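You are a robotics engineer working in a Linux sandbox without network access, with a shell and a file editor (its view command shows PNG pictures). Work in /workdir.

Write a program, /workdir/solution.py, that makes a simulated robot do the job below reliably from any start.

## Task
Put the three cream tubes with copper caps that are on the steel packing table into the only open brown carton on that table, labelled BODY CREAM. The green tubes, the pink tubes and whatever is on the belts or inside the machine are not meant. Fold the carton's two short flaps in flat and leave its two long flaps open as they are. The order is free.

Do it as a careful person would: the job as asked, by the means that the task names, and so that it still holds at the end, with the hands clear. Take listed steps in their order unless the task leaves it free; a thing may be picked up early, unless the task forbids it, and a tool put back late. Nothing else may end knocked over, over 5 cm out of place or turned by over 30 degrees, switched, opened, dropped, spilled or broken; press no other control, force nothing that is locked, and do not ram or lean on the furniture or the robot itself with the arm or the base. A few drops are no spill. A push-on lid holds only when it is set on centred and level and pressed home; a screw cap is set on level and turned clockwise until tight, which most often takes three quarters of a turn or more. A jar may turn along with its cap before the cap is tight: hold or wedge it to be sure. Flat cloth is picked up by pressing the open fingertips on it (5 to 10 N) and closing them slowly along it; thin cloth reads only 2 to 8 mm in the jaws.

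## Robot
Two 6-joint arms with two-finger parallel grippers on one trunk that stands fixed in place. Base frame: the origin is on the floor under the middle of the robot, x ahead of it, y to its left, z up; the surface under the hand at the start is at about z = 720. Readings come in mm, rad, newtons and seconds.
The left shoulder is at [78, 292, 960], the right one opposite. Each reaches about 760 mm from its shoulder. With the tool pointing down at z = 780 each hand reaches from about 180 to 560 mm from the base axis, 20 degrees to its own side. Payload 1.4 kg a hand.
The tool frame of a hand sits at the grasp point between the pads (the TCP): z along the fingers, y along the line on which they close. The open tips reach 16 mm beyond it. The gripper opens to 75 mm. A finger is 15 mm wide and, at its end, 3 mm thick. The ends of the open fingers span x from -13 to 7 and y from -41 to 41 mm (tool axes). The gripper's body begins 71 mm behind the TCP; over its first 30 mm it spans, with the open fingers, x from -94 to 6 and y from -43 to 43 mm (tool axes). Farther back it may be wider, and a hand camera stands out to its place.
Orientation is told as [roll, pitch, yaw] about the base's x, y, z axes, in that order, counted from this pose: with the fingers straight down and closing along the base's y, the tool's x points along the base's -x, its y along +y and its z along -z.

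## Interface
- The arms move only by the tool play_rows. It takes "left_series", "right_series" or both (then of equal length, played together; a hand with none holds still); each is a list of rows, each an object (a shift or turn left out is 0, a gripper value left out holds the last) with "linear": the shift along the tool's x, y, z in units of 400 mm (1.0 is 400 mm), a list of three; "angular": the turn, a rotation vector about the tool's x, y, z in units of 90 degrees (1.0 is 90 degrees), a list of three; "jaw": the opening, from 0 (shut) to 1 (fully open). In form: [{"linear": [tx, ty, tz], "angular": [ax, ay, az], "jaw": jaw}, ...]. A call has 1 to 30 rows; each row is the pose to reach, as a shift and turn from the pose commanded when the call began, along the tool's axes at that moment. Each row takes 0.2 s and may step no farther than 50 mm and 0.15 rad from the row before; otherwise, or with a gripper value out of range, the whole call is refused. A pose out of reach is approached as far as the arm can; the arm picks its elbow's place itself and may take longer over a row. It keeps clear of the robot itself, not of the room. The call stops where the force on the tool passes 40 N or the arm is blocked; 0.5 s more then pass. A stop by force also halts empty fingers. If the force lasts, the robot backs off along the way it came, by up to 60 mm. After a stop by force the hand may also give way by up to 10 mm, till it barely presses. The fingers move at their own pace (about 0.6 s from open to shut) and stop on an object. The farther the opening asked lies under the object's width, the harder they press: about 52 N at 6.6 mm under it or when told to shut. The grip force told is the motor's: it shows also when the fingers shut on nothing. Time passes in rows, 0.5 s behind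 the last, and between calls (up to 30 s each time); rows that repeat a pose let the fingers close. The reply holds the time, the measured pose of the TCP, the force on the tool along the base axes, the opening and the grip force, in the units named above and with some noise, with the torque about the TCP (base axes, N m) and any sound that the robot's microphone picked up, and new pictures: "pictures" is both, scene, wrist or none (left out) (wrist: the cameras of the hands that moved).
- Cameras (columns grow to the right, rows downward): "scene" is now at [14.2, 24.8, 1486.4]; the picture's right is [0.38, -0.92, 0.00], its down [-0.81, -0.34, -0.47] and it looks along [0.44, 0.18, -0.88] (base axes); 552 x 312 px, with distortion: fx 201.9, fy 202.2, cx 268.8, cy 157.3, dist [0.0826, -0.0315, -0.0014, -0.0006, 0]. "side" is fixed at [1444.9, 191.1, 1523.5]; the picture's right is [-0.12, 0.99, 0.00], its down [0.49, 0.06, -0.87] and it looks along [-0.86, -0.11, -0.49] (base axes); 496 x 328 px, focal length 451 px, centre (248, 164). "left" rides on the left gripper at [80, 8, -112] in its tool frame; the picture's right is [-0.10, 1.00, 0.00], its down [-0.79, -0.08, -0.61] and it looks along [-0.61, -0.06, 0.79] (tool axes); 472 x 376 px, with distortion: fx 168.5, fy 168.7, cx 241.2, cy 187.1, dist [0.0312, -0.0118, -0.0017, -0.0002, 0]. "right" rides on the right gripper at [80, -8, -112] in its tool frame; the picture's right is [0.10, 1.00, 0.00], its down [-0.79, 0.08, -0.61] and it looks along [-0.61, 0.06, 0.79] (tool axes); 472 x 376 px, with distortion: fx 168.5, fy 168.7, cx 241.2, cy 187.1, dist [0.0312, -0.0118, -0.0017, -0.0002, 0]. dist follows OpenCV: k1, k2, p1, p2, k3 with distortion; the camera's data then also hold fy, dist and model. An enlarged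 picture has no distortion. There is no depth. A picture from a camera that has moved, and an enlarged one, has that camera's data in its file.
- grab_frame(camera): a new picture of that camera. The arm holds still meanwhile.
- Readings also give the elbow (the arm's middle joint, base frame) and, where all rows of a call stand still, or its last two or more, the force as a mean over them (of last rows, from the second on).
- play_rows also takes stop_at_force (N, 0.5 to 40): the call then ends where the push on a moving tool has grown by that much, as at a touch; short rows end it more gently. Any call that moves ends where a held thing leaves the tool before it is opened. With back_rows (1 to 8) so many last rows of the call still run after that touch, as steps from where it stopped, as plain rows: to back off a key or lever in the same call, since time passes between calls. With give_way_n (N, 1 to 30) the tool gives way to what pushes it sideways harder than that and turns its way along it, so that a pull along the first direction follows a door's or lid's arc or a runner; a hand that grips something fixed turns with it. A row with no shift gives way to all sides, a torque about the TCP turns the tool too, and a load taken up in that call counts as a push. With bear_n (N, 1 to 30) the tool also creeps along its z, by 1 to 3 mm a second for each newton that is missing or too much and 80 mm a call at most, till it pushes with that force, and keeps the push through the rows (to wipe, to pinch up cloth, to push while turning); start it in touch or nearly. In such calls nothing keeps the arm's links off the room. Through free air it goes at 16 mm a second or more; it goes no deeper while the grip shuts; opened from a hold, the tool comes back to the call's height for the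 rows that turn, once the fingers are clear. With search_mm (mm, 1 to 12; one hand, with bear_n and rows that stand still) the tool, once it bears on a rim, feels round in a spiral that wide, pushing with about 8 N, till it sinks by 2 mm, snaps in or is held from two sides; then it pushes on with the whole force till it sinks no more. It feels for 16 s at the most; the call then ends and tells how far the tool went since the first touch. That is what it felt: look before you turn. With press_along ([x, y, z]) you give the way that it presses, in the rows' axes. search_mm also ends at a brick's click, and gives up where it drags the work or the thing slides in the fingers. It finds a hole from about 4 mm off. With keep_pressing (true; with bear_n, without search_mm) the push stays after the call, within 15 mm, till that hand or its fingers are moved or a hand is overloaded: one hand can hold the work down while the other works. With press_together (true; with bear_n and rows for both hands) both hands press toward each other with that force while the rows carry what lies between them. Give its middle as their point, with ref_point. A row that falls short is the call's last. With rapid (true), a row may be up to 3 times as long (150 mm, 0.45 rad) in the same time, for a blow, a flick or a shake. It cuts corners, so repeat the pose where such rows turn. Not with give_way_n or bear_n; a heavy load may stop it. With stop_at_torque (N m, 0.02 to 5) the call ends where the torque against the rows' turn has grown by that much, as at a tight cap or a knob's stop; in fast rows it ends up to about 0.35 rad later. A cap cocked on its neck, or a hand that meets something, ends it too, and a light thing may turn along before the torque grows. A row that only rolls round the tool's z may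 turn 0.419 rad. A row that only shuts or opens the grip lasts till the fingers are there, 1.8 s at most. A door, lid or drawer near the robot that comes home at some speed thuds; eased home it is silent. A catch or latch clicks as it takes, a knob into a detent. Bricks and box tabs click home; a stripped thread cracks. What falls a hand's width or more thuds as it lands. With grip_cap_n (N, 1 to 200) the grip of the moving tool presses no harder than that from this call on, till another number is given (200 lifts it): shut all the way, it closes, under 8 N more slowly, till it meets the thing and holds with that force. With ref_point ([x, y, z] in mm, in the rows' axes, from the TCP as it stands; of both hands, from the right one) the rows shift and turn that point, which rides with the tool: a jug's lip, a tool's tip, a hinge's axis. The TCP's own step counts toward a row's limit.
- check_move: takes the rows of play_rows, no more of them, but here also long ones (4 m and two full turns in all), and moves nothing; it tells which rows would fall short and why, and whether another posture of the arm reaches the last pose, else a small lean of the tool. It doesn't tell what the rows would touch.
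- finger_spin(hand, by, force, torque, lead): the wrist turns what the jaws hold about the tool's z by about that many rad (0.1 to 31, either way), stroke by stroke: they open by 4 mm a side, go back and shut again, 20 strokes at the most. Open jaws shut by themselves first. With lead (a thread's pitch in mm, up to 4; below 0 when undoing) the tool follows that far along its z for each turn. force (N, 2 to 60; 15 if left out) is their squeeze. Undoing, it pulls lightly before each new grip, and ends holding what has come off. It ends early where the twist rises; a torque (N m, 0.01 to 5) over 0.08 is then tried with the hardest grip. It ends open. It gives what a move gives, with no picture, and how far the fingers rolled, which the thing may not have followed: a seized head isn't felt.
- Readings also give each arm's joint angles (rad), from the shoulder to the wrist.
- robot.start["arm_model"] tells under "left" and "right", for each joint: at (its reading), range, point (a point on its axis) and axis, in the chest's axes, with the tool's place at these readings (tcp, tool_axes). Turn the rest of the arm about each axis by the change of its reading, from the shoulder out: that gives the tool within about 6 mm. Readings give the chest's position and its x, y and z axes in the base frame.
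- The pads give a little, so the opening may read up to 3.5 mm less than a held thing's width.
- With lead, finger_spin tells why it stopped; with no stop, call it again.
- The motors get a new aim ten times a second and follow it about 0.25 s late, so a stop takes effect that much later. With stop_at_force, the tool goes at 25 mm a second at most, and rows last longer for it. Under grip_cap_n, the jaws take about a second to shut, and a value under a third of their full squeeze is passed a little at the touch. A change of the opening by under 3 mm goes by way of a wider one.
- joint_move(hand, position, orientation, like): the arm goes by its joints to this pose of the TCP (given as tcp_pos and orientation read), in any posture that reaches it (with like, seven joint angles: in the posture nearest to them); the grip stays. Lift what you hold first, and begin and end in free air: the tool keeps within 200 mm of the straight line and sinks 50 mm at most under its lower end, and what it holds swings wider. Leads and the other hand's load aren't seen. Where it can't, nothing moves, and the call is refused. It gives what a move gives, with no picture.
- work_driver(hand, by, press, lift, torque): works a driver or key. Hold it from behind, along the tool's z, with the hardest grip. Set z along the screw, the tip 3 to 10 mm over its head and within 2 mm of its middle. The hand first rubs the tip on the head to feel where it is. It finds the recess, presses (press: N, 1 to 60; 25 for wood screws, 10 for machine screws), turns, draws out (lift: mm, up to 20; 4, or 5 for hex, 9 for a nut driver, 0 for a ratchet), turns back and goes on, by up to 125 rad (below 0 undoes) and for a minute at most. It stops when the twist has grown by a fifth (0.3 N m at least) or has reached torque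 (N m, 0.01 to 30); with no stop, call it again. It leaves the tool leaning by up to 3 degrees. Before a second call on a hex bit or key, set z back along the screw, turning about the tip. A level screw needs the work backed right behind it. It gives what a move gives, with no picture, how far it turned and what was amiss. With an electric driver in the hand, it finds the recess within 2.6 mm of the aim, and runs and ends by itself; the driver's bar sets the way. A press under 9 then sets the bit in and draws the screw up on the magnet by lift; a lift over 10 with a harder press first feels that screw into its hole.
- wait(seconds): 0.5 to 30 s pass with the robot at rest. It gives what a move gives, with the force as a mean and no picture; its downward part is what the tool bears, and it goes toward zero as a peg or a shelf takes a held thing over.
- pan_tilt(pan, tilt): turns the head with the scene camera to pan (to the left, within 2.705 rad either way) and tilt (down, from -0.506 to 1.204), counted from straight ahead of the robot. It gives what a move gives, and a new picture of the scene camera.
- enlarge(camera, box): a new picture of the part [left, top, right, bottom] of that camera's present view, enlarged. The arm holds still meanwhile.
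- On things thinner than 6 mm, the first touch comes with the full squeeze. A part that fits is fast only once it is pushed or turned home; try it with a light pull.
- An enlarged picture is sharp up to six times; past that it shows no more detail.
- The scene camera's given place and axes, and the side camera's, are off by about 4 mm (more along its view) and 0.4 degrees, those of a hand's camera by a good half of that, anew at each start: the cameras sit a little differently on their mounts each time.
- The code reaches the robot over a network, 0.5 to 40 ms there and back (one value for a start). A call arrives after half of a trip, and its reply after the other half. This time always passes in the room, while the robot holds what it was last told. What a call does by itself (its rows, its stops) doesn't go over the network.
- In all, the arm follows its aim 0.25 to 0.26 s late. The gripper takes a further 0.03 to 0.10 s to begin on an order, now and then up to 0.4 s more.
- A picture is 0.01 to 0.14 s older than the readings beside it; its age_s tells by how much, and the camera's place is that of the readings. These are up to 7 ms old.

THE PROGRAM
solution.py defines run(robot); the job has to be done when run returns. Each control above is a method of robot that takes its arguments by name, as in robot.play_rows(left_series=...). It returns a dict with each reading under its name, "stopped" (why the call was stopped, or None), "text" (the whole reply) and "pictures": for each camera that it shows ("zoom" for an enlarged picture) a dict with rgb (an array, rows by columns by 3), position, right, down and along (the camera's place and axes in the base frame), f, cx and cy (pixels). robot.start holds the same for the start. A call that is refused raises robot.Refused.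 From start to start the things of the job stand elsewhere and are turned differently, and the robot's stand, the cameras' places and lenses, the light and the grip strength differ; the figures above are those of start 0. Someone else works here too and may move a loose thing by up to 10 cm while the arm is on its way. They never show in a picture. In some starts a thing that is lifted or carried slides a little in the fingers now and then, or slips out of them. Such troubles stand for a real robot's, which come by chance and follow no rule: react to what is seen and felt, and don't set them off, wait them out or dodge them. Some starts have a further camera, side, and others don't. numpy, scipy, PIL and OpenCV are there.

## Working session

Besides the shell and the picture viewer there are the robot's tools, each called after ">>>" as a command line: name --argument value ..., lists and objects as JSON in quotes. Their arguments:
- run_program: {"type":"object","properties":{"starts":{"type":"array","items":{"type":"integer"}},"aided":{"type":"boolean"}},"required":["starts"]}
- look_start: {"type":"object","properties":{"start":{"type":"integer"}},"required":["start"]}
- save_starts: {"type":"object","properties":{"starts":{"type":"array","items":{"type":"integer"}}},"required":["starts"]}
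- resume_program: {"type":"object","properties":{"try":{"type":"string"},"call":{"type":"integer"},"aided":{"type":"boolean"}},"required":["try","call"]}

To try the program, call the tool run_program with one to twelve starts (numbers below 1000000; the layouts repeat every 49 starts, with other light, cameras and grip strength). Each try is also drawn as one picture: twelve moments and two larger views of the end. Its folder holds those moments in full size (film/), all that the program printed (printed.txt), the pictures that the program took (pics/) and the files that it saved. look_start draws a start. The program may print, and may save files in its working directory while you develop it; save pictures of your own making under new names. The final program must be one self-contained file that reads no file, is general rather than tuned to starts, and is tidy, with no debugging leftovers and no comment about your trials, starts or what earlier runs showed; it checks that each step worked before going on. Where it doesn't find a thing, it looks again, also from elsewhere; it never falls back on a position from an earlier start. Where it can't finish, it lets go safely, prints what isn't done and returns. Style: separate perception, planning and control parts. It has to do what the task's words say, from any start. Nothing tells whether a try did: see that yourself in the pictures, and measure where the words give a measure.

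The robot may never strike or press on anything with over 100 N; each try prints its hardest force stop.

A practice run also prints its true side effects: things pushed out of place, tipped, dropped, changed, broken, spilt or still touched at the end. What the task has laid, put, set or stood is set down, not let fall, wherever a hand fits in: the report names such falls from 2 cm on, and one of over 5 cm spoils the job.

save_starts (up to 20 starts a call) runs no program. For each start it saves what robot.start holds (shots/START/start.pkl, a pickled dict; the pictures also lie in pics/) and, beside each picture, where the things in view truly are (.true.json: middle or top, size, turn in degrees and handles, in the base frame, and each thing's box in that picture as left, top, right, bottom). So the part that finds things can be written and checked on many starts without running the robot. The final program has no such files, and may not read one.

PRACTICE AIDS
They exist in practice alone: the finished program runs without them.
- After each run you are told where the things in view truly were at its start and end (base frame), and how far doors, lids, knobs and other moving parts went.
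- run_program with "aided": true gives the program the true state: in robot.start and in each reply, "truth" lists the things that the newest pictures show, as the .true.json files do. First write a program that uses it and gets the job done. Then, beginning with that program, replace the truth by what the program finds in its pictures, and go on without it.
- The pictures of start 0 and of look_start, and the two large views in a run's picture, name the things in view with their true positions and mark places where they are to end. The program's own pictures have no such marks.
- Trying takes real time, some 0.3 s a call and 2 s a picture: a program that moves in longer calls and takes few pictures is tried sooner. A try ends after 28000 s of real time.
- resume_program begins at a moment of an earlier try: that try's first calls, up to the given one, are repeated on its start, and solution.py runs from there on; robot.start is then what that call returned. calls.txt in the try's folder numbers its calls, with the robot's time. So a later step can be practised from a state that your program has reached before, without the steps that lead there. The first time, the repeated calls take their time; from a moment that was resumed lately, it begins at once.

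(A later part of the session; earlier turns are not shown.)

```bash
cd /workdir; ls; wc -l src/*.py; cat src/00_head.py src/10_geometry.py
```

```text
__pycache__
a.out
b.out
build.py
cal1.py
cal2.py
core.py
core_bg.py
core_old.py
d1.py
d2.py
d3.py
d4.py
d5.py
d6.py
d7.py
d8.py
d9.py
dev_aided.py
dev_head.py
dev_log.py
dev_probe.py
dev_probe2.py
dev_x1.py
ed.py
ends.py
f1.out
f1.pkl
f1.py
f2.py
f3.py
f4.py
f5.py
f6.py
f6a.out
f6b.out
h1.py
h2.py
h3.py
k1.py
k2.py
k3.py
l1.py
l2.py
lib0.py
logs.py
m1.py
m2.py
m2_0.pkl
m2_1.pkl
m3.py
m4.py
m5.py
m6.py
m6_0.pkl
m6_1.pkl
m7.py
m8.py
mont.py
o1.txt
o2.txt
p1.py
p2.py
pics
pt.py
runs
shots
solution.py
src
src_bak_020
start0
summ.sh
t1.py
t2.py
t3.py
t4.py
t5.py
t5bg.py
t6.py
t7.out
t7.py
t7bg.py
t8.py
t9.py
tr.sh
util.py
v
w1.py
w2.py
w2_0.pkl
w2_1.pkl
w3.py
w4.py
    9 src/00_head.py
  231 src/10_geometry.py
  482 src/20_perception.py
  440 src/30_planning.py
  124 src/40_control.py
  325 src/50_job.py
 1611 total
"""Packs the three cream tubes into the open carton and folds its two short flaps in flat."""

from collections import Counter
from dataclasses import dataclass, replace

import cv2
import numpy as np
from scipy.spatial.transform import Rotation

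# ======================================================================================
# Geometry: poses, shapes and a small optimiser (mm and rad, base frame)
# ======================================================================================

UP = np.array([0.0, 0.0, 1.0])
TOOL_DOWN = np.diag([-1.0, 1.0, -1.0])
LEVER = 100.0  # a turn counts as the way that it moves a point this far from its axis
TABLE_Z = 720.0


def unit(v):
    return v / np.maximum(np.linalg.norm(v, axis=-1, keepdims=True), 1e-9)


def dot(a, b):
    return np.sum(a * b, axis=-1)


def wrap(angle):
    return (angle + np.pi) % (2 * np.pi) - np.pi


def excess(value):
    return np.maximum(value, 0.0)


def vector(x, y, z):
    return np.stack(np.broadcast_arrays(x, y, z), axis=-1).astype(float)


def rotation(turn):
    turn = np.array(turn, float)
    return Rotation.from_rotvec(turn.reshape(-1, 3)).as_matrix().reshape(turn.shape + (3,))


def turn_of(matrix):
    return Rotation.from_matrix(matrix.reshape(-1, 3, 3)).as_rotvec().reshape(matrix.shape[:-1])


def about(axis, angle):
    return rotation(np.multiply.outer(angle, np.eye(3)["xyz".index(axis)]))


def flat(*parts):
    """Joins residuals that share their first axis."""
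    return np.concatenate([np.reshape(part, (len(part), -1)) for part in parts], axis=1)


class Pose:
    """One rigid pose or an array of them."""

    def __init__(self, p, R):
        p, R = np.asarray(p, float), np.asarray(R, float)
        shape = np.broadcast_shapes(p.shape[:-1], R.shape[:-2])
        self.p, self.R = np.broadcast_to(p, shape + (3,)), np.broadcast_to(R, shape + (3, 3))

    def __getitem__(self, index):
        return Pose(self.p[index], self.R[index])

    def __len__(self):
        return len(self.p)

    def __matmul__(self, other):
        return Pose(self.p + dot(self.R, other.p[..., None, :]), self.R @ other.R)

    def inverse(self):
        back = np.swapaxes(self.R, -1, -2)
        return Pose(-dot(back, self.p[..., None, :]), back)

    def outward(self, points):
        return points @ np.swapaxes(self.R, -1, -2) + self.p[..., None, :]

    def inward(self, points):
        return (points - self.p[..., None, :]) @ self.R

    def shifted(self, shift):
        return Pose(self.p + shift, self.R)

    def moved(self, step):
        """Shifted by step[:3] and turned about its own origin by step[3:] / LEVER."""
        return Pose(self.p + step[..., :3], rotation(step[..., 3:] / LEVER) @ self.R)

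    def step_to(self, other):
        turn = turn_of(other.R @ np.swapaxes(self.R, -1, -2))
        return np.concatenate([other.p - self.p, LEVER * turn], axis=-1)

    def toward(self, other, share):
        return self.moved(np.asarray(share)[..., None] * self.step_to(other))

    def heading(self):
        return np.arctan2(self.R[..., 1, 0], self.R[..., 0, 0])

    @staticmethod
    def stack(poses, axis=0):
        shape = np.broadcast_shapes(*(pose.p.shape[:-1] for pose in poses))
        return Pose(np.stack([np.broadcast_to(pose.p, shape + (3,)) for pose in poses], axis),
                    np.stack([np.broadcast_to(pose.R, shape + (3, 3)) for pose in poses], axis))


def minimise(residuals, x, iterations=40):
    """Damped least squares; residuals maps a batch of parameter rows to rows of residuals."""
    x = np.array(x, float)
    eye, probe, damping = np.eye(len(x)), 0.02, 0.1
    for _ in range(iterations):
        r = residuals(np.vstack([x, x + probe * eye]))
        cost, slope = r[0] @ r[0], (r[1:] - r[0]) / probe
        normal, gradient = slope @ slope.T, slope @ r[0]
        dampings = damping * np.array([0.02, 0.2, 1.0, 6.0, 50.0, 600.0])
        trials = np.array([x - np.linalg.solve(normal + d * eye, gradient) for d in dampings])
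        costs = np.sum(residuals(trials) ** 2, axis=1)
        best = np.argmin(costs)
        if costs[best] >= cost:
            break
        x, damping, gain, cost = trials[best], max(dampings[best], 1e-4), cost - costs[best], costs[best]
        if gain < 3e-4 * cost:
            break
    return x, cost


class Tube:
    """The tube's shape. Its x axis runs from the crimp to the cap, y along the crimp."""

    HALF_LENGTH, SHOULDER, CAP_RADIUS, RADIUS, HALF_CRIMP = 84.0, 61.0, 17.0, 18.5, 28.0
    REST_HEIGHT, REST_PITCH = 10.8, np.radians(7.2)

    @classmethod
    def section(cls, x):
        """Half width and half thickness at x."""
        knots = [-cls.HALF_LENGTH, cls.SHOULDER - 1, cls.SHOULDER + 1]
        return (np.interp(x, knots, [cls.HALF_CRIMP, cls.RADIUS, cls.CAP_RADIUS]),
                np.interp(x, knots, [1.0, cls.RADIUS, cls.CAP_RADIUS]))

    @classmethod
    def surface(cls, rings=7, around=8):
        x = np.linspace(-cls.HALF_LENGTH, cls.HALF_LENGTH, rings)[:, None]
        angle = np.arange(around) * 2 * np.pi / around
        wide, thick = cls.section(x)
        return vector(x, wide * np.cos(angle), thick * np.sin(angle)).reshape(-1, 3)

    @classmethod
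    def lying(cls, x, y, heading, support=TABLE_Z):
        return Pose(vector(x, y, support + cls.REST_HEIGHT), about("z", heading) @ about("y", -cls.REST_PITCH))

    @classmethod
    def distance(cls, pose, points):
        local = pose.inward(points)
        wide, thick = cls.section(local[..., 0])
        across = np.hypot(excess(np.abs(local[..., 1]) - wide + thick), local[..., 2]) - thick
        return np.maximum(across, np.abs(local[..., 0]) - cls.HALF_LENGTH)

    @classmethod
    def overlap(cls, pose, other):
        """The share of a lying tube's length that runs through another's footprint."""
        x, y, _ = other.inward(pose.outward(vector(np.linspace(-cls.HALF_LENGTH, cls.HALF_LENGTH, 21), 0, 0))).T
        return np.mean((np.abs(x) < cls.HALF_LENGTH) & (np.abs(y) < cls.section(x)[0]))


class Carton:
    """The open carton. A flap's angle is 0 when it stands upright and 90 degrees when it lies folded in flat."""

    SHORT_SIDES, LONG_SIDES = (0, 1), (2, 3)  # by the flaps that they bear
    OUTWARD = np.array([[1.0, 0, 0], [-1, 0, 0], [0, 1, 0], [0, -1, 0]])
    HINGE_OUT = np.array([93.6, 93.6, 69.6, 69.6])
    HINGE_UP = np.array([111.4, 111.4, 114.6, 114.6])
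    HALF_FLAP = np.array([64.3, 64.3, 93.0, 93.0])
    FLAP, BOARD, FLOOR, HEIGHT = 67.8, 2.6, 6.0, 113.0
    HALF_INSIDE = np.array([92.0, 68.0])
    FLOOR_Z, RIM_Z = TABLE_Z + FLOOR, TABLE_Z + HEIGHT
    OPEN = np.radians(-35.0)

    def __init__(self, x, y, heading, flaps=(OPEN,) * 4):
        self.x, self.y, self.heading, self.flaps = x, y, heading, np.array(flaps, float)
        self.pose = Pose(vector(x, y, TABLE_Z), about("z", heading))

    def with_flap(self, side, angle):
        return Carton(self.x, self.y, self.heading, np.where(np.arange(4) == side, angle, self.flaps))

    def flap_frame(self, side, angle):
        """At the hinge's middle: x out of the outer face, y along the hinge, z toward the free edge."""
        out = self.OUTWARD[side]
        upright = np.column_stack([out, np.cross(UP, out), UP])
        hinge = self.HINGE_OUT[side] * out + self.HINGE_UP[side] * UP
        return self.pose @ Pose(hinge, upright @ about("y", -np.asarray(angle)))

    def side_distance(self, side, points, angle=None):
        """Distance to a wall and its flap, the room under the flap counted as solid."""
        angle = self.flaps[side] if angle is None else angle
        local, out, half = self.pose.inward(points), self.OUTWARD[side], self.BOARD / 2
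        r, z = local @ out - self.HINGE_OUT[side], local[..., 2] - self.HINGE_UP[side]
        tip_r, tip_z = -self.FLAP * np.sin(angle), self.FLAP * np.cos(angle)
        beside = np.maximum(min(tip_r, 0) - r, r - max(tip_r, 0)) - half
        above = np.maximum(z - max(tip_z, 0), np.sign(angle) * (r * np.cos(angle) + z * np.sin(angle))) - half
        beyond = np.abs(local @ np.cross(UP, out)) - self.HALF_FLAP[side]
        return np.maximum(np.maximum(beside, above), beyond)

    def holds(self, points, margin=0.0):
        return np.all(np.abs(self.pose.inward(points)[..., :2]) < self.HALF_INSIDE + margin, axis=-1)


class Hand:
    """The outline of gripper and camera, in the tool frame."""

    FULL_OPENING = 75.0
    TIP, CAMERA = np.array([2.0, 0.0, 16.0]), np.array([80.0, 0.0, -112.0])
    FINGER_EDGE = np.array([(8, 16), (-4, 16), (-17, 2), (-30, -12), (-50, -33), (-70, -46), (-94, -52), (-94, -70),
                            (-44, -62), (8, -70), (8, -55), (8, -33), (8, -12), (8, 2)], float)

    @classmethod
    def fingers(cls, opening):
        x, z = cls.FINGER_EDGE.T
        outer = opening / 2 + np.interp(z, [-55, -12, 16], [26, 7, 3])
        return np.vstack([vector(x, outer, z), vector(x, -outer, z)])

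    @classmethod
    def parts(cls, opening):
        """Convex parts that together cover the hand in its own camera's picture."""
        x, z = cls.FINGER_EDGE.T
        outer, inner = cls.fingers(opening)[:len(x)], vector(x, opening / 2, z)
        pieces = [np.vstack([outer[chosen], inner[chosen]]) for chosen in (z > -13, z < -11)]
        body = [(x, y, z) for x in (-94, 8) for y in (-45, 45) for z in (-58, -90)] + [(-15, 0, -145)]
        return pieces + [piece * [1, -1, 1] for piece in pieces] + [np.array(body, float)]

    @classmethod
    def outline(cls, opening):
        ring = np.arange(8) * np.pi / 4
        body = [(x, y, z) for x in (-94, -44, 6) for y in (-43, 43) for z in (-71, -87)]
        body += [(-94, y, -107) for y in (-15, 15)]
        camera = [(x, y, z) for x, z in ((72, -121), (88, -137), (104, -121), (90, -105)) for y in (-20, 20)]
        camera += [(x, 0, -116) for x in range(0, 72, 14)]
        motor = [vector(-44 + 29 * np.cos(ring), 29 * np.sin(ring), z) for z in (-115, -145)]
        return np.vstack([cls.fingers(opening), body, camera] + motor)
```

```bash
cd /workdir; cat src/20_perception.py
```

```text
# ======================================================================================
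# Perception: finding the carton and the tubes, and fitting their outlines to pictures
# ======================================================================================

CREAM, COPPER, BROWN = range(3)


def ramp(value, low, high):
    return np.clip((value - low) / (high - low), 0.0, 1.0)


def sample(image, pixels):
    """Reads an image between its pixels; 0 outside of it."""
    grid = np.clip(pixels, -9, 9999).astype(np.float32).reshape(-1, pixels.shape[-2], 2)
    return cv2.remap(image, grid, None, cv2.INTER_LINEAR).reshape(pixels.shape[:-1] + image.shape[2:])


class View:
    """A picture with its camera. A hand's camera is given with the tool's reading and the bias of it."""

    def __init__(self, picture, tool=None, bias=np.zeros(6)):
        left, _, right = np.linalg.svd(np.column_stack([picture["right"], picture["down"], picture["along"]]))
        camera = Pose(picture["position"], left @ right)
        self.carrier, self.bias = camera if tool is None else tool, bias
        self.mount = self.carrier.inverse() @ camera
        self.focal = np.array([picture["f"], picture.get("fy", picture["f"])])
        self.centre, self.distortion = np.array([picture["cx"], picture["cy"]]), picture.get("dist", np.zeros(5))
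        self._read_colours(np.asarray(picture["rgb"], np.float32))
        self.clear = np.ones(self.stuff.shape[:2], np.float32)

    @staticmethod
    def _balance_white(rgb):
        """Undoes the camera's cast. The coolest colour that fills much of the picture is taken as grey."""
        lit = rgb[::3, ::3].reshape(-1, 3) + 1
        shares = lit / lit.sum(-1, keepdims=True)
        warm = shares[:, 0] - shares[:, 2]
        usable = (lit.min(-1) > 30) & (warm > -0.22)
        if not usable.any():
            return rgb
        neutral = np.percentile(warm[usable], 12, method="nearest")
        for _ in range(4):
            grey = usable & (np.abs(warm - neutral) < 0.05)
            neutral = np.median(warm[grey])
        return rgb / (3 * np.average(shares[grey], axis=0, weights=lit[grey, 1])).astype(np.float32)

    @staticmethod
    def _tint(rgb, grey):
        """How much warmer each pixel is than steel of its brightness, with the washing out of highlights undone.

        The steel's own colour is fitted as a cast of the camera plus one of the light, which fades toward white."""
        level, warmth = rgb.mean(-1), rgb[..., 0] - rgb[..., 2]
        room = np.maximum(1 - level / max(1.03 * np.percentile(level, 99.8), 235.0), 0.03)
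        casts = np.dstack([level, -250 * room * np.log(room)])
        known, seen, weight = casts[grey][::7], warmth[grey][::7], 1.0
        for _ in range(12):
            weighted = known * np.reshape(weight, (-1, 1))
            cast = np.linalg.solve(weighted.T @ known + 30 * len(known) ** 0.5 * np.eye(2) + np.eye(2), weighted.T @ seen)
            weight = 1 / (1 + ((seen - known @ cast) / 2) ** 2)
        return (warmth - casts @ cast) / (3 * casts[..., 1] + 30)

    def _read_colours(self, rgb):
        """Rates each pixel as cream, copper and cardboard."""
        rgb = self._balance_white(cv2.GaussianBlur(rgb, (0, 0), 0.7))
        total = rgb.sum(-1) + 30
        warm, red = (rgb[..., 0] - rgb[..., 2]) / total, (rgb[..., 0] - rgb[..., 1]) / total
        tint = self._tint(rgb, (rgb.min(-1) > 50) & (np.abs(warm) < 0.05))
        self.brightness, self.warmth = total / 3, (rgb[..., 0] - rgb[..., 2] + 6) / (total - 20)
        self.stuff = np.dstack([ramp(tint, 0.022, 0.048) * ramp(warm, 0.2, 0.14) * ramp(total, 160, 280),
                                ramp(red, 0.14, 0.2) * ramp(warm - red, 0.0, 0.03),
                                ramp(warm, 0.1, 0.17)]).astype(np.float32)
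        self.contrast = np.dstack([np.log(total + 30), 0.3 * np.arcsinh(tint / 0.07) * ramp(total, 60, 200),
                                   2.5 * red]).astype(np.float32)

    def camera(self, shift=0.0):
        return self.carrier.moved(self.bias + shift) @ self.mount

    def project(self, points, shift=0.0):
        local = self.camera(shift).inward(points)
        ahead = local[..., :2] / np.maximum(local[..., 2:], 1.0)
        (k1, k2, p1, p2, k3), (x, y) = self.distortion, np.moveaxis(np.clip(ahead, -2, 2), -1, 0)
        r2 = np.minimum(x * x + y * y, 3.3)
        skew = np.stack([2 * p1 * x * y + p2 * (r2 + 2 * x * x), 2 * p2 * x * y + p1 * (r2 + 2 * y * y)], axis=-1)
        return self.centre + self.focal * (ahead * (1 + r2 * (k1 + r2 * (k2 + r2 * k3)))[..., None] + skew)

    def _silhouette(self, points, margin):
        mask = np.zeros(self.clear.shape, np.uint8)
        hull = cv2.convexHull(np.clip(self.project(points), -3000, 3000).round().astype(np.int32))
        cv2.fillConvexPoly(mask, hull, 1)
        return cv2.polylines(mask, [hull], True, 1, 2 * margin) > 0

    def hide_hand(self, opening):
        """Marks the dark pixels about where the camera's own hand must be as blocking the view."""
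        tool = self.carrier.moved(self.bias)
        zone = np.any([self._silhouette(tool.outward(part), 6) for part in Hand.parts(opening)], axis=0)
        dark = self.brightness < np.where(self.stuff[..., BROWN] < 0.5, 110, 45)
        self.clear[cv2.dilate((zone & dark).astype(np.uint8), np.ones((3, 3))) > 0] = 0

    def hide_held(self, hold):
        self.clear[self._silhouette((self.carrier.moved(self.bias) @ hold).outward(Tube.surface()), 4)] = 0

    def box_around(self, points, margin=1.15):
        pixels = self.project(points)
        middle, half = (pixels.max(0) + pixels.min(0)) / 2, margin * np.ptp(pixels, axis=0) / 2
        box = np.clip([middle - half, middle + half], 0, np.array(self.clear.shape[::-1]) - 1)
        return [int(round(value)) for value in box.ravel()]


@dataclass
class Outline:
    """Points on the visible edges of a model. locate gives their pixels for rows of parameters."""

    locate: object
    inward: np.ndarray
    stuff: np.ndarray

    def evidence(self, view, pixels, reach):
        """How well each place across each edge looks like that edge, and whether it is in view."""
        across = np.arange(-reach - 3, reach + 4)[:, None] * self.inward[:, None]
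        along = np.arange(-2, 3)[:, None, None, None] * (self.inward[:, None, ::-1] * [1, -1])
        places = pixels[:, None] + across + along
        contrast, clear = sample(view.contrast, places).mean(0), sample(view.clear, places).min(0)
        stuffs = sample(view.stuff, places).mean(0)
        stuff = stuffs[np.arange(len(pixels)), :, self.stuff]
        step = np.linalg.norm(contrast[:, 2:] - contrast[:, :-2], axis=-1)
        ridge = step[:, 2:-2] / np.maximum(np.maximum(step[:, :-4], step[:, 4:]), step[:, 2:-2] + 1e-6)
        edge = ramp(step[:, 2:-2], 0.03, 0.16) * ridge ** 2 * (0.75 + 0.25 * ramp(step[:, 2:-2], 0.1, 0.6))
        paler = ramp(contrast[:, 6:, 0] - contrast[:, :-6, 0], 0.04, 0.16) * (1 - stuffs[:, 6:, BROWN])
        own = np.maximum(stuff[:, 6:], 0.7 * paler * (self.stuff == CREAM)[:, None])
        own_ground = np.where(self.stuff == BROWN, 0.25, 0.65)[:, None] * stuff[:, :-6]
        seen = np.minimum(clear[:, 1:-5], clear[:, 5:-1]) > 0.99
        return edge * (0.2 + 0.8 * own) * (1 - own_ground), seen


@dataclass
class Fit:
    """Fitted parameters, their standard errors, and the share of the visible outline that the picture bears out."""

    x: np.ndarray
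    error: np.ndarray
    support: float
    count: int


def fit_outline(view, trace, spread, reach):
    """Finds the parameters, expected within spread of 0, whose outline lies on the picture's edges.

    Many random starts slide down ever sharper blurs of the edge evidence; the best one is polished."""
    spread = np.asarray(spread, float)
    eye, x, random = np.eye(len(spread)), np.zeros(len(spread)), np.random.default_rng(0)
    for reach, starts in ((reach, 160), (max(reach // 3, 5), 40), (4, 1), (3, 1)):
        outline = trace(x * spread)
        if len(outline.stuff) < 8:
            return Fit(x * spread, spread, 0.0, 0)
        pixels = outline.locate((x + 0.01 * np.vstack([0 * x, eye])) * spread)
        slope = dot(pixels[1:] - pixels[0], outline.inward).T / 0.01
        evidence, seen = outline.evidence(view, pixels[0], reach)
        offsets, index = np.arange(-reach, reach + 1), np.arange(len(slope))
        scatter = random.normal(size=(starts, len(x))) * np.linspace(0, 1.4, starts)[:, None]
        wide = np.sqrt(np.mean((scatter @ slope.T) ** 2, axis=1, keepdims=True))
        tries = x + scatter * np.minimum(1, 0.6 * reach / (wide + 1e-6))

        def lookup(table):
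            at = np.clip((tries - x) @ slope.T + reach, 0, 2 * reach - 1e-6)
            low = at.astype(int)
            return table[index, low] + (at - low) * (table[index, low + 1] - table[index, low])

        for blur in np.repeat(np.geomspace(max(reach / 6, 1.2), 1.0, 5), 3):
            kernel = np.exp(-0.5 * ((offsets[:, None] - offsets) / blur) ** 2)
            mass = (evidence * seen) @ kernel + 1e-9
            target = lookup((evidence * seen * offsets) @ kernel / mass) + slope @ x
            weight = lookup(mass ** 2 / (mass ** 2 + 0.5)) / (1.5 + blur) ** 2
            normal = np.swapaxes(slope * weight[..., None], 1, 2) @ slope + eye
            tries = np.linalg.solve(normal, ((weight * target) @ slope)[..., None])[..., 0]
        match = lookup(np.where(seen, np.minimum(mass / 1.3, 1), 0.3))
        best = np.argmax(match.sum(1) - 0.5 * np.sum(tries ** 2, axis=1))
        visible = lookup(seen.astype(float))[best] > 0.5
        x = tries[best]
    error = np.sqrt(np.diag(np.linalg.inv(normal[best]))) * spread
    return Fit(x * spread, error, match[best, visible].sum() / max(visible.sum(), 1), visible.sum())


# ---- the carton

class CartonModel:
    """The carton as eight plates: four flaps, and four walls that hang from the same hinges."""

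    HALF_WIDTH = np.r_[Carton.HALF_FLAP, Carton.HINGE_OUT[::-1]]
    LENGTH = np.r_[[Carton.FLAP] * 4, Carton.HINGE_UP]

    @staticmethod
    def plates(x, y, heading, flaps):
        """The frames of the plates, along a new last axis."""
        carton = Carton(x, y, heading)
        return Pose.stack([carton.flap_frame(side, flaps[..., side]) for side in range(4)]
                          + [carton.flap_frame(side, np.pi) for side in range(4)], axis=np.ndim(x))

    @classmethod
    def of(cls, carton):
        return cls.plates(carton.x, carton.y, carton.heading, carton.flaps)

    @classmethod
    def border(cls):
        """Points round the plates: their plate, their place in its frame, and the way into it."""
        rows = []
        for plate, (half, length) in enumerate(zip(cls.HALF_WIDTH, cls.LENGTH)):
            ends = ((length, -1, 11), (0, 1, 9)) if plate < 4 else ((length, -1, 5),)
            rows += [(plate, 0, y, z, 0, 0, way) for z, way, n in ends for y in np.linspace(6 - half, half - 6, n)]
            rows += [(plate, 0, way * half, z, 0, -way, 0) for way in (-1, 1)
                     for z in np.linspace(8, length - 6, 6 if plate < 4 else 3)]
        rows = np.array(rows)
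        return rows[:, 0].astype(int), rows[:, 1:4], rows[:, 4:]

    @classmethod
    def hidden(cls, plates, eye, points):
        """Whether a plate stands between the eye and each point."""
        start, end = plates.inward(eye[None]), plates.inward(points)
        share = start[..., 0] / (start[..., 0] - end[..., 0] + 1e-9)
        hit = start + share[..., None] * (end - start)
        return np.any((share > 0) & ((1 - share) * np.linalg.norm(points - eye, axis=-1) > 9)
                      & (np.abs(hit[..., 1]) < cls.HALF_WIDTH[:, None] + 2)
                      & (np.abs(2 * hit[..., 2] - cls.LENGTH[:, None]) < cls.LENGTH[:, None] + 4), axis=0)

    @classmethod
    def outline(cls, view, carton, x, flap=None):
        """All visible edges, or those that move with one flap.

        x changes the hand's bias (6), the carton's place and heading (3) and its flaps (4)."""
        def plates(x):
            return cls.plates(carton.x + x[..., 6], carton.y + x[..., 7], carton.heading + x[..., 8],
                              carton.flaps + x[..., 9:])

        plate, local, inward = cls.border()
        frames, camera = plates(x), view.camera(x[:6])
        local[:, 0] = Carton.BOARD / 2 * np.sign(frames.inward(camera.p[None])[plate, 0, 0])
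        points = frames[plate].outward(np.stack([local, local + inward, local + np.cross([1, 0, 0], inward)], axis=1))
        pixels = view.project(points, x[:6])
        normal = unit(pixels[:, 2] - pixels[:, 0])[:, ::-1] * [1, -1]
        normal *= np.sign(dot(normal, pixels[:, 1] - pixels[:, 0]))[:, None]
        keep = (~cls.hidden(frames, camera.p, points[:, 0]) & (flap is None or (plate == flap) & (local[:, 2] > 0))
                & (camera.inward(points[:, 0])[:, 2] > 25)
                & np.all(np.abs(pixels[:, 0] - view.centre) < np.array(view.clear.shape[::-1]) * 0.7, axis=1))

        def locate(x):
            return view.project(plates(x)[:, plate[keep]].outward(local[keep, None])[..., 0, :], x[:, :6])

        return Outline(locate, normal[keep], np.full(keep.sum(), BROWN))


def flap_evidence(view, carton, side, x):
    """How well each visible point on the moving edges of one flap lies on an edge in the picture."""
    outline = CartonModel.outline(view, carton, x, side)
    if len(outline.stuff) == 0:
        return np.zeros(0)
    evidence, seen = outline.evidence(view, outline.locate(x[None])[0], 2)
    return evidence.max(1)[seen[:, 2]]


def seek_flap(view, carton, side, x):
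    """The flap's angle, if it is not where it was expected and the picture clearly shows it elsewhere."""
    present = flap_evidence(view, carton, side, x)
    if len(present) < 6 or present.mean() > 0.66:
        return None
    best, needed = None, np.sum(present - 0.5) + 2.5
    for angle in np.radians(np.arange(-111, 121, 3)):
        evidence = flap_evidence(view, carton.with_flap(side, angle), side, x)
        score = np.sum(evidence - 0.5) - 1.5 * abs(angle - carton.flaps[side])
        if score > needed and np.sum(evidence - 0.62) > 0:
            best, needed = angle, score
    return best


def fit_carton(view, carton, bias_spread, pose_spread, flap_spread, reach, sought=()):
    """The carton as the picture shows it, and the fit, whose first six parameters correct the hand's bias.

    The sought flaps may stand anywhere in their hinge's range."""
    spread = np.r_[bias_spread, pose_spread, pose_spread, pose_spread / LEVER, np.broadcast_to(flap_spread, 4)]
    fit = fit_outline(view, lambda x: CartonModel.outline(view, carton, x), spread, reach)
    found = Carton(*(np.array([carton.x, carton.y, carton.heading]) + fit.x[6:9]), carton.flaps + fit.x[9:])
    expected = carton
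    for side in sought if fit.support > 0.35 else ():
        angle = seek_flap(view, found, side, np.r_[fit.x[:6], np.zeros(7)])
        if angle is not None:
            carton = carton.with_flap(side, angle)
    if carton is not expected:
        return fit_carton(view, carton, bias_spread, pose_spread, flap_spread, reach)
    return found, fit


def carton_candidates(view, like, count=6):
    """Places at which the open carton's flaps would lie on cardboard and be edged by something else."""
    x, y = np.meshgrid(np.arange(230, 760, 10.0), np.arange(-420, 480, 10.0))
    brown = cv2.GaussianBlur(view.stuff[..., BROWN], (0, 0), 1.5)
    edges = sum(np.linalg.norm(cv2.Sobel(view.contrast, -1, *way), axis=-1) for way in ((1, 0), (0, 1)))
    edges = cv2.GaussianBlur(ramp(edges, 0.3, 1.0), (0, 0), 2.0)
    middles = vector(x, y, TABLE_Z).reshape(-1, 3)
    ring = vector([60, -60, 0, 0], [0, 0, 60, -60], Carton.HEIGHT)
    middles = middles[sample(brown, view.project(middles[:, None] + ring)).mean(1) > 0.6]
    plate, local, inward = CartonModel.border()
    found = []
    for heading in like.heading + np.arange(-15, 15) * np.pi / 30 if len(middles) else ():
        frames = CartonModel.plates(0.0, 0.0, heading, like.flaps)[plate[plate < 4]]

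        def read(image, inset):
            points = frames.outward((local + inset * inward)[plate < 4, None])[:, 0] - TABLE_Z * UP
            return sample(image, view.project(middles[:, None] + points)).mean(1)

        score = read(brown, 8) - 0.6 * read(brown, -10) + 1.5 * read(edges, 0)
        found += [(score[i], *middles[i, :2], heading) for i in np.argsort(-score)[:count]]
    chosen = []
    for _, *pose in sorted(found, reverse=True):
        if all(np.hypot(pose[0] - other.x, pose[1] - other.y) > 25 or abs(wrap(2 * (pose[2] - other.heading))) > 0.45
               for other in chosen):
            chosen.append(Carton(*pose, like.flaps))
    return chosen[:count]


def carton_filling(view, carton):
    """The share of the carton's floor, as far as it is in view, that tubes cover."""
    x, y = np.meshgrid(*(np.arange(4 - half, half, 4.0) for half in Carton.HALF_INSIDE))
    points = carton.pose.outward(vector(x, y, Carton.FLOOR + 15).reshape(-1, 3))
    pixels = view.project(points)
    shown = ~CartonModel.hidden(CartonModel.of(carton), view.camera().p, points) & (sample(view.clear, pixels) > 0.99)
    return np.sum(sample(view.warmth, pixels)[shown] < 0.2) / max(shown.sum(), 1)


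# ---- the tubes

class TubeModel:
    """The tube as two convex parts, whose silhouettes give its outline."""

    COSINE, SINE = np.cos(np.arange(24) * np.pi / 12), np.sin(np.arange(24) * np.pi / 12)
    BODY = np.vstack([vector(-84.0, 28 * COSINE, 0.8 * SINE), vector(60.0, 18.4 * COSINE, 18.4 * SINE)])
    CAP = np.vstack([vector(63.0, 16.7 * COSINE, 16.7 * SINE), vector(84.3, 16.5 * COSINE, 16.5 * SINE)])

    @classmethod
    def outline(cls, view, pose_of, x, carton=None):
        """x begins with the change of the hand's bias; pose_of gives the tube's pose for rows of such parameters."""
        pose = pose_of(x[None])[0]
        eye = pose.inward(view.camera(x[:6]).p[None])[0]
        cap_in_front = eye[0] > Tube.SHOULDER
        corners = [view.project(pose.outward(part), x[:6]).astype(np.float32) for part in (cls.BODY, cls.CAP)]
        points, normals, stuff = [], [], []
        for kind, part, count in ((CREAM, cls.BODY, 56), (COPPER, cls.CAP, 28)):
            ring = cv2.convexHull(corners[kind], returnPoints=False)[:, 0]
            ring = np.r_[ring, ring[0]]
            sides = np.diff(corners[kind][ring], axis=0)
            run = np.r_[0, np.cumsum(np.linalg.norm(sides, axis=1))]
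            at = np.interp((np.arange(count) + 0.5) / count * run[-1], run, np.arange(len(ring)))
            low, share = at.astype(int), (at % 1)[:, None]
            pixels = corners[kind][ring[low]] + share * sides[low]
            other = cv2.convexHull(corners[1 - kind])
            inside = np.array([cv2.pointPolygonTest(other, pixel.tolist(), True) for pixel in pixels])
            keep = inside < -2.5 if (kind == CREAM) == cap_in_front else np.abs(inside) > (2.5 if kind == CREAM else -1)
            points.append((part[ring[low]] + share * (part[ring[low + 1]] - part[ring[low]]))[keep])
            normals.append(unit(sides[low])[keep, ::-1] * [-1, 1])
            stuff += [kind] * keep.sum()
        points, normals, stuff = np.vstack(points), np.vstack(normals), np.array(stuff, int)
        if carton:
            shown = ~CartonModel.hidden(CartonModel.of(carton), view.camera(x[:6]).p, pose.outward(points))
            points, normals, stuff = points[shown], normals[shown], stuff[shown]
        return Outline(lambda x: view.project(pose_of(x).outward(points), x[:, :6]), normals, stuff)


def fit_lying_tube(view, tube, carton, bias_spread, pose_spread, reach):
    """A tube on the table as the picture shows it, and the fit."""
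    def pose_of(x):
        return Tube.lying(tube.p[0] + x[:, 6], tube.p[1] + x[:, 7], tube.heading() + x[:, 8])

    spread = np.r_[bias_spread, pose_spread, pose_spread, pose_spread / LEVER]
    fit = fit_outline(view, lambda x: TubeModel.outline(view, pose_of, x, carton), spread, reach)
    return pose_of(fit.x[None])[0], fit


def fit_held_tube(view, hold):
    """The tube's pose in the tool frame. It has kept its place, shifted or swivelled between the fingertips.

    The freer explanations have to fit clearly better, as reflections and tubes behind it offer false edges."""
    grip = Pose(Grasp.PAD, np.eye(3))

    def hold_of(x):
        return grip.moved(x[:, 6:]) @ (grip.inverse() @ hold)

    def pose_of(x):
        return view.carrier.moved(view.bias) @ hold_of(x)

    fits = [(fit_outline(view, lambda x: TubeModel.outline(view, pose_of, x), np.r_[np.zeros(6), spread], reach), handicap)
            for spread, reach, handicap in (([2, 1.5, 1.5, 4, 2.5, 3], 8, 0.0), ([7, 2.5, 2.5, 12, 2.5, 8], 30, 0.13),
                                            ([7, 2.5, 5, 12, 14, 8], 30, 0.3))]
    fit, _ = max(fits, key=lambda pair: pair[0].support - pair[1])
    return hold_of(fit.x[None])[0], fit


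def tube_candidates(view, carton, cell=5.0):
    """Tubes on the table, found by sliding a cream and copper footprint over the picture seen from above."""
    x, y = np.meshgrid(np.arange(120, 860, cell), np.arange(-700, 700, cell), indexing="ij")
    ground = vector(x, y, TABLE_Z + 18)
    pixels = view.project(ground)
    seen = sample(view.clear, pixels) > 0.99
    if carton:
        covered = CartonModel.hidden(CartonModel.of(carton), view.camera().p, ground.reshape(-1, 3)).reshape(seen.shape)
        seen &= ~covered & ~carton.holds(ground, 6)
    stuff = sample(cv2.GaussianBlur(view.stuff, (0, 0), 1.0), pixels)
    cream, copper = (2 * stuff[..., CREAM] - 1) * seen, stuff[..., COPPER] * seen
    coloured, glow = np.minimum(stuff.sum(-1), 1) * seen, sample(view.contrast, pixels)[..., 0]
    patch = vector(*np.meshgrid(*[np.arange(-21, 22) * cell] * 2, indexing="ij"), 0)

    def mean(image, mask):
        return cv2.filter2D(image.astype(np.float32), -1, mask / mask.sum(), borderType=cv2.BORDER_CONSTANT)

    headings, scores = np.arange(36) * np.pi / 18, []
    for heading in headings:
        along, across, _ = np.moveaxis(patch @ about("z", heading), -1, 0)
        outside = np.maximum(np.abs(across) - Tube.section(along)[0], np.abs(along) - Tube.HALF_LENGTH)
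        body, cap, around = (outside < -2) & (along < 58), (outside < -2) & (along > 63), (outside > 5) & (outside < 14)
        inner, outer = (mean(glow * seen, mask) / (mean(seen, mask) + 1e-3) for mask in (body, around))
        paler = np.clip((inner - outer) / 0.25, -1, 1) * mean(seen, body) * (mean(seen, around) > 0.2)
        capped = np.minimum(6 * mean(copper, cap), 2 * mean(seen, cap)) - mean(seen, cap)
        scores.append(0.6 * mean(cream, body) + 0.4 * paler + 0.35 * capped - 0.6 * mean(coloured, around))
    best, score, tubes = np.argmax(scores, axis=0), np.max(scores, axis=0), []
    while score.max() > 0.58 and len(tubes) < 8:
        at = np.unravel_index(np.argmax(score), score.shape)
        tubes.append(Tube.lying(x[at], y[at], headings[best[at]]))
        score[Tube.distance(tubes[-1], ground) < 12] = 0
    return tubes


def find_tubes(view, carton, wanted):
    """The cream tubes with copper caps that lie on the table at wanted places, the surest first."""
    fits = [fit_lying_tube(view, tube, carton, np.zeros(6), 9.0, 12)
            for tube in tube_candidates(view, carton) if wanted(tube.p)]
    return distinct([tube for tube, fit in fits if fit.support > 0.65 and fit.count > 24])


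def distinct(tubes):
    """Leaves out each tube that would lie in the place of an earlier one."""
    kept = []
    for tube in tubes:
        if all(Tube.overlap(tube, other) < 0.2 for other in kept):
            kept.append(tube)
    return kept


def find_carton(view, like):
    """The open carton, wherever it stands; like gives its flaps and a heading within a quarter turn."""
    fits = [fit_carton(view, carton, np.zeros(6), 7.0, 0.06, 10) for carton in carton_candidates(view, like)]
    carton, fit = max(fits, key=lambda pair: pair[1].support * np.sqrt(pair[1].count), default=(None, None))
    return carton if fit and fit.support > 0.5 else None


class Head:
    """The head camera, which overlooks the table while the arms are parked."""

    TILT = 1.0
    AREAS = ((-540.0, 560.0), (-700.0, 60.0), (-60.0, 700.0))

    def __init__(self, robot):
        self.robot, self.pan, self.overview = robot, None, None

    def _zoom(self, points, margin):
        reply = self.robot.enlarge(camera="scene", box=self.overview.box_around(points, margin))
        return View(reply["pictures"]["zoom"])

    def table_view(self, area):
        """Turns toward a strip of the table and enlarges it."""
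        pan = 0.6 * np.arctan2(np.mean(area), 450)
        if pan != self.pan:
            self.pan, self.overview = pan, View(self.robot.pan_tilt(pan=pan, tilt=self.TILT)["pictures"]["scene"])
        return self._zoom(vector([260, 260, 800], [*area, np.mean(area)], [TABLE_Z, TABLE_Z, TABLE_Z + 100]), 1.0)

    def _measure_carton(self, guess):
        reach = vector([-150, 150, 0, 0], [0, 0, -130, 130], 170.0)
        view = self._zoom(guess.pose.outward(np.vstack([reach, reach * [0.7, 0.7, 0]])), 1.15)
        carton, fit = fit_carton(view, guess, np.zeros(6), 6.0, 0.07, 16, sought=range(4))
        return carton if fit.support > 0.7 else None

    def locate_carton(self, view, known):
        """Measures the carton in a close view: where it last stood, else where the table view shows it."""
        carton = known and self._measure_carton(known)
        if not carton:
            guess = find_carton(view, known or Carton(0.0, 0.0, 0.0))
            carton = guess and self._measure_carton(guess)
        return carton
```

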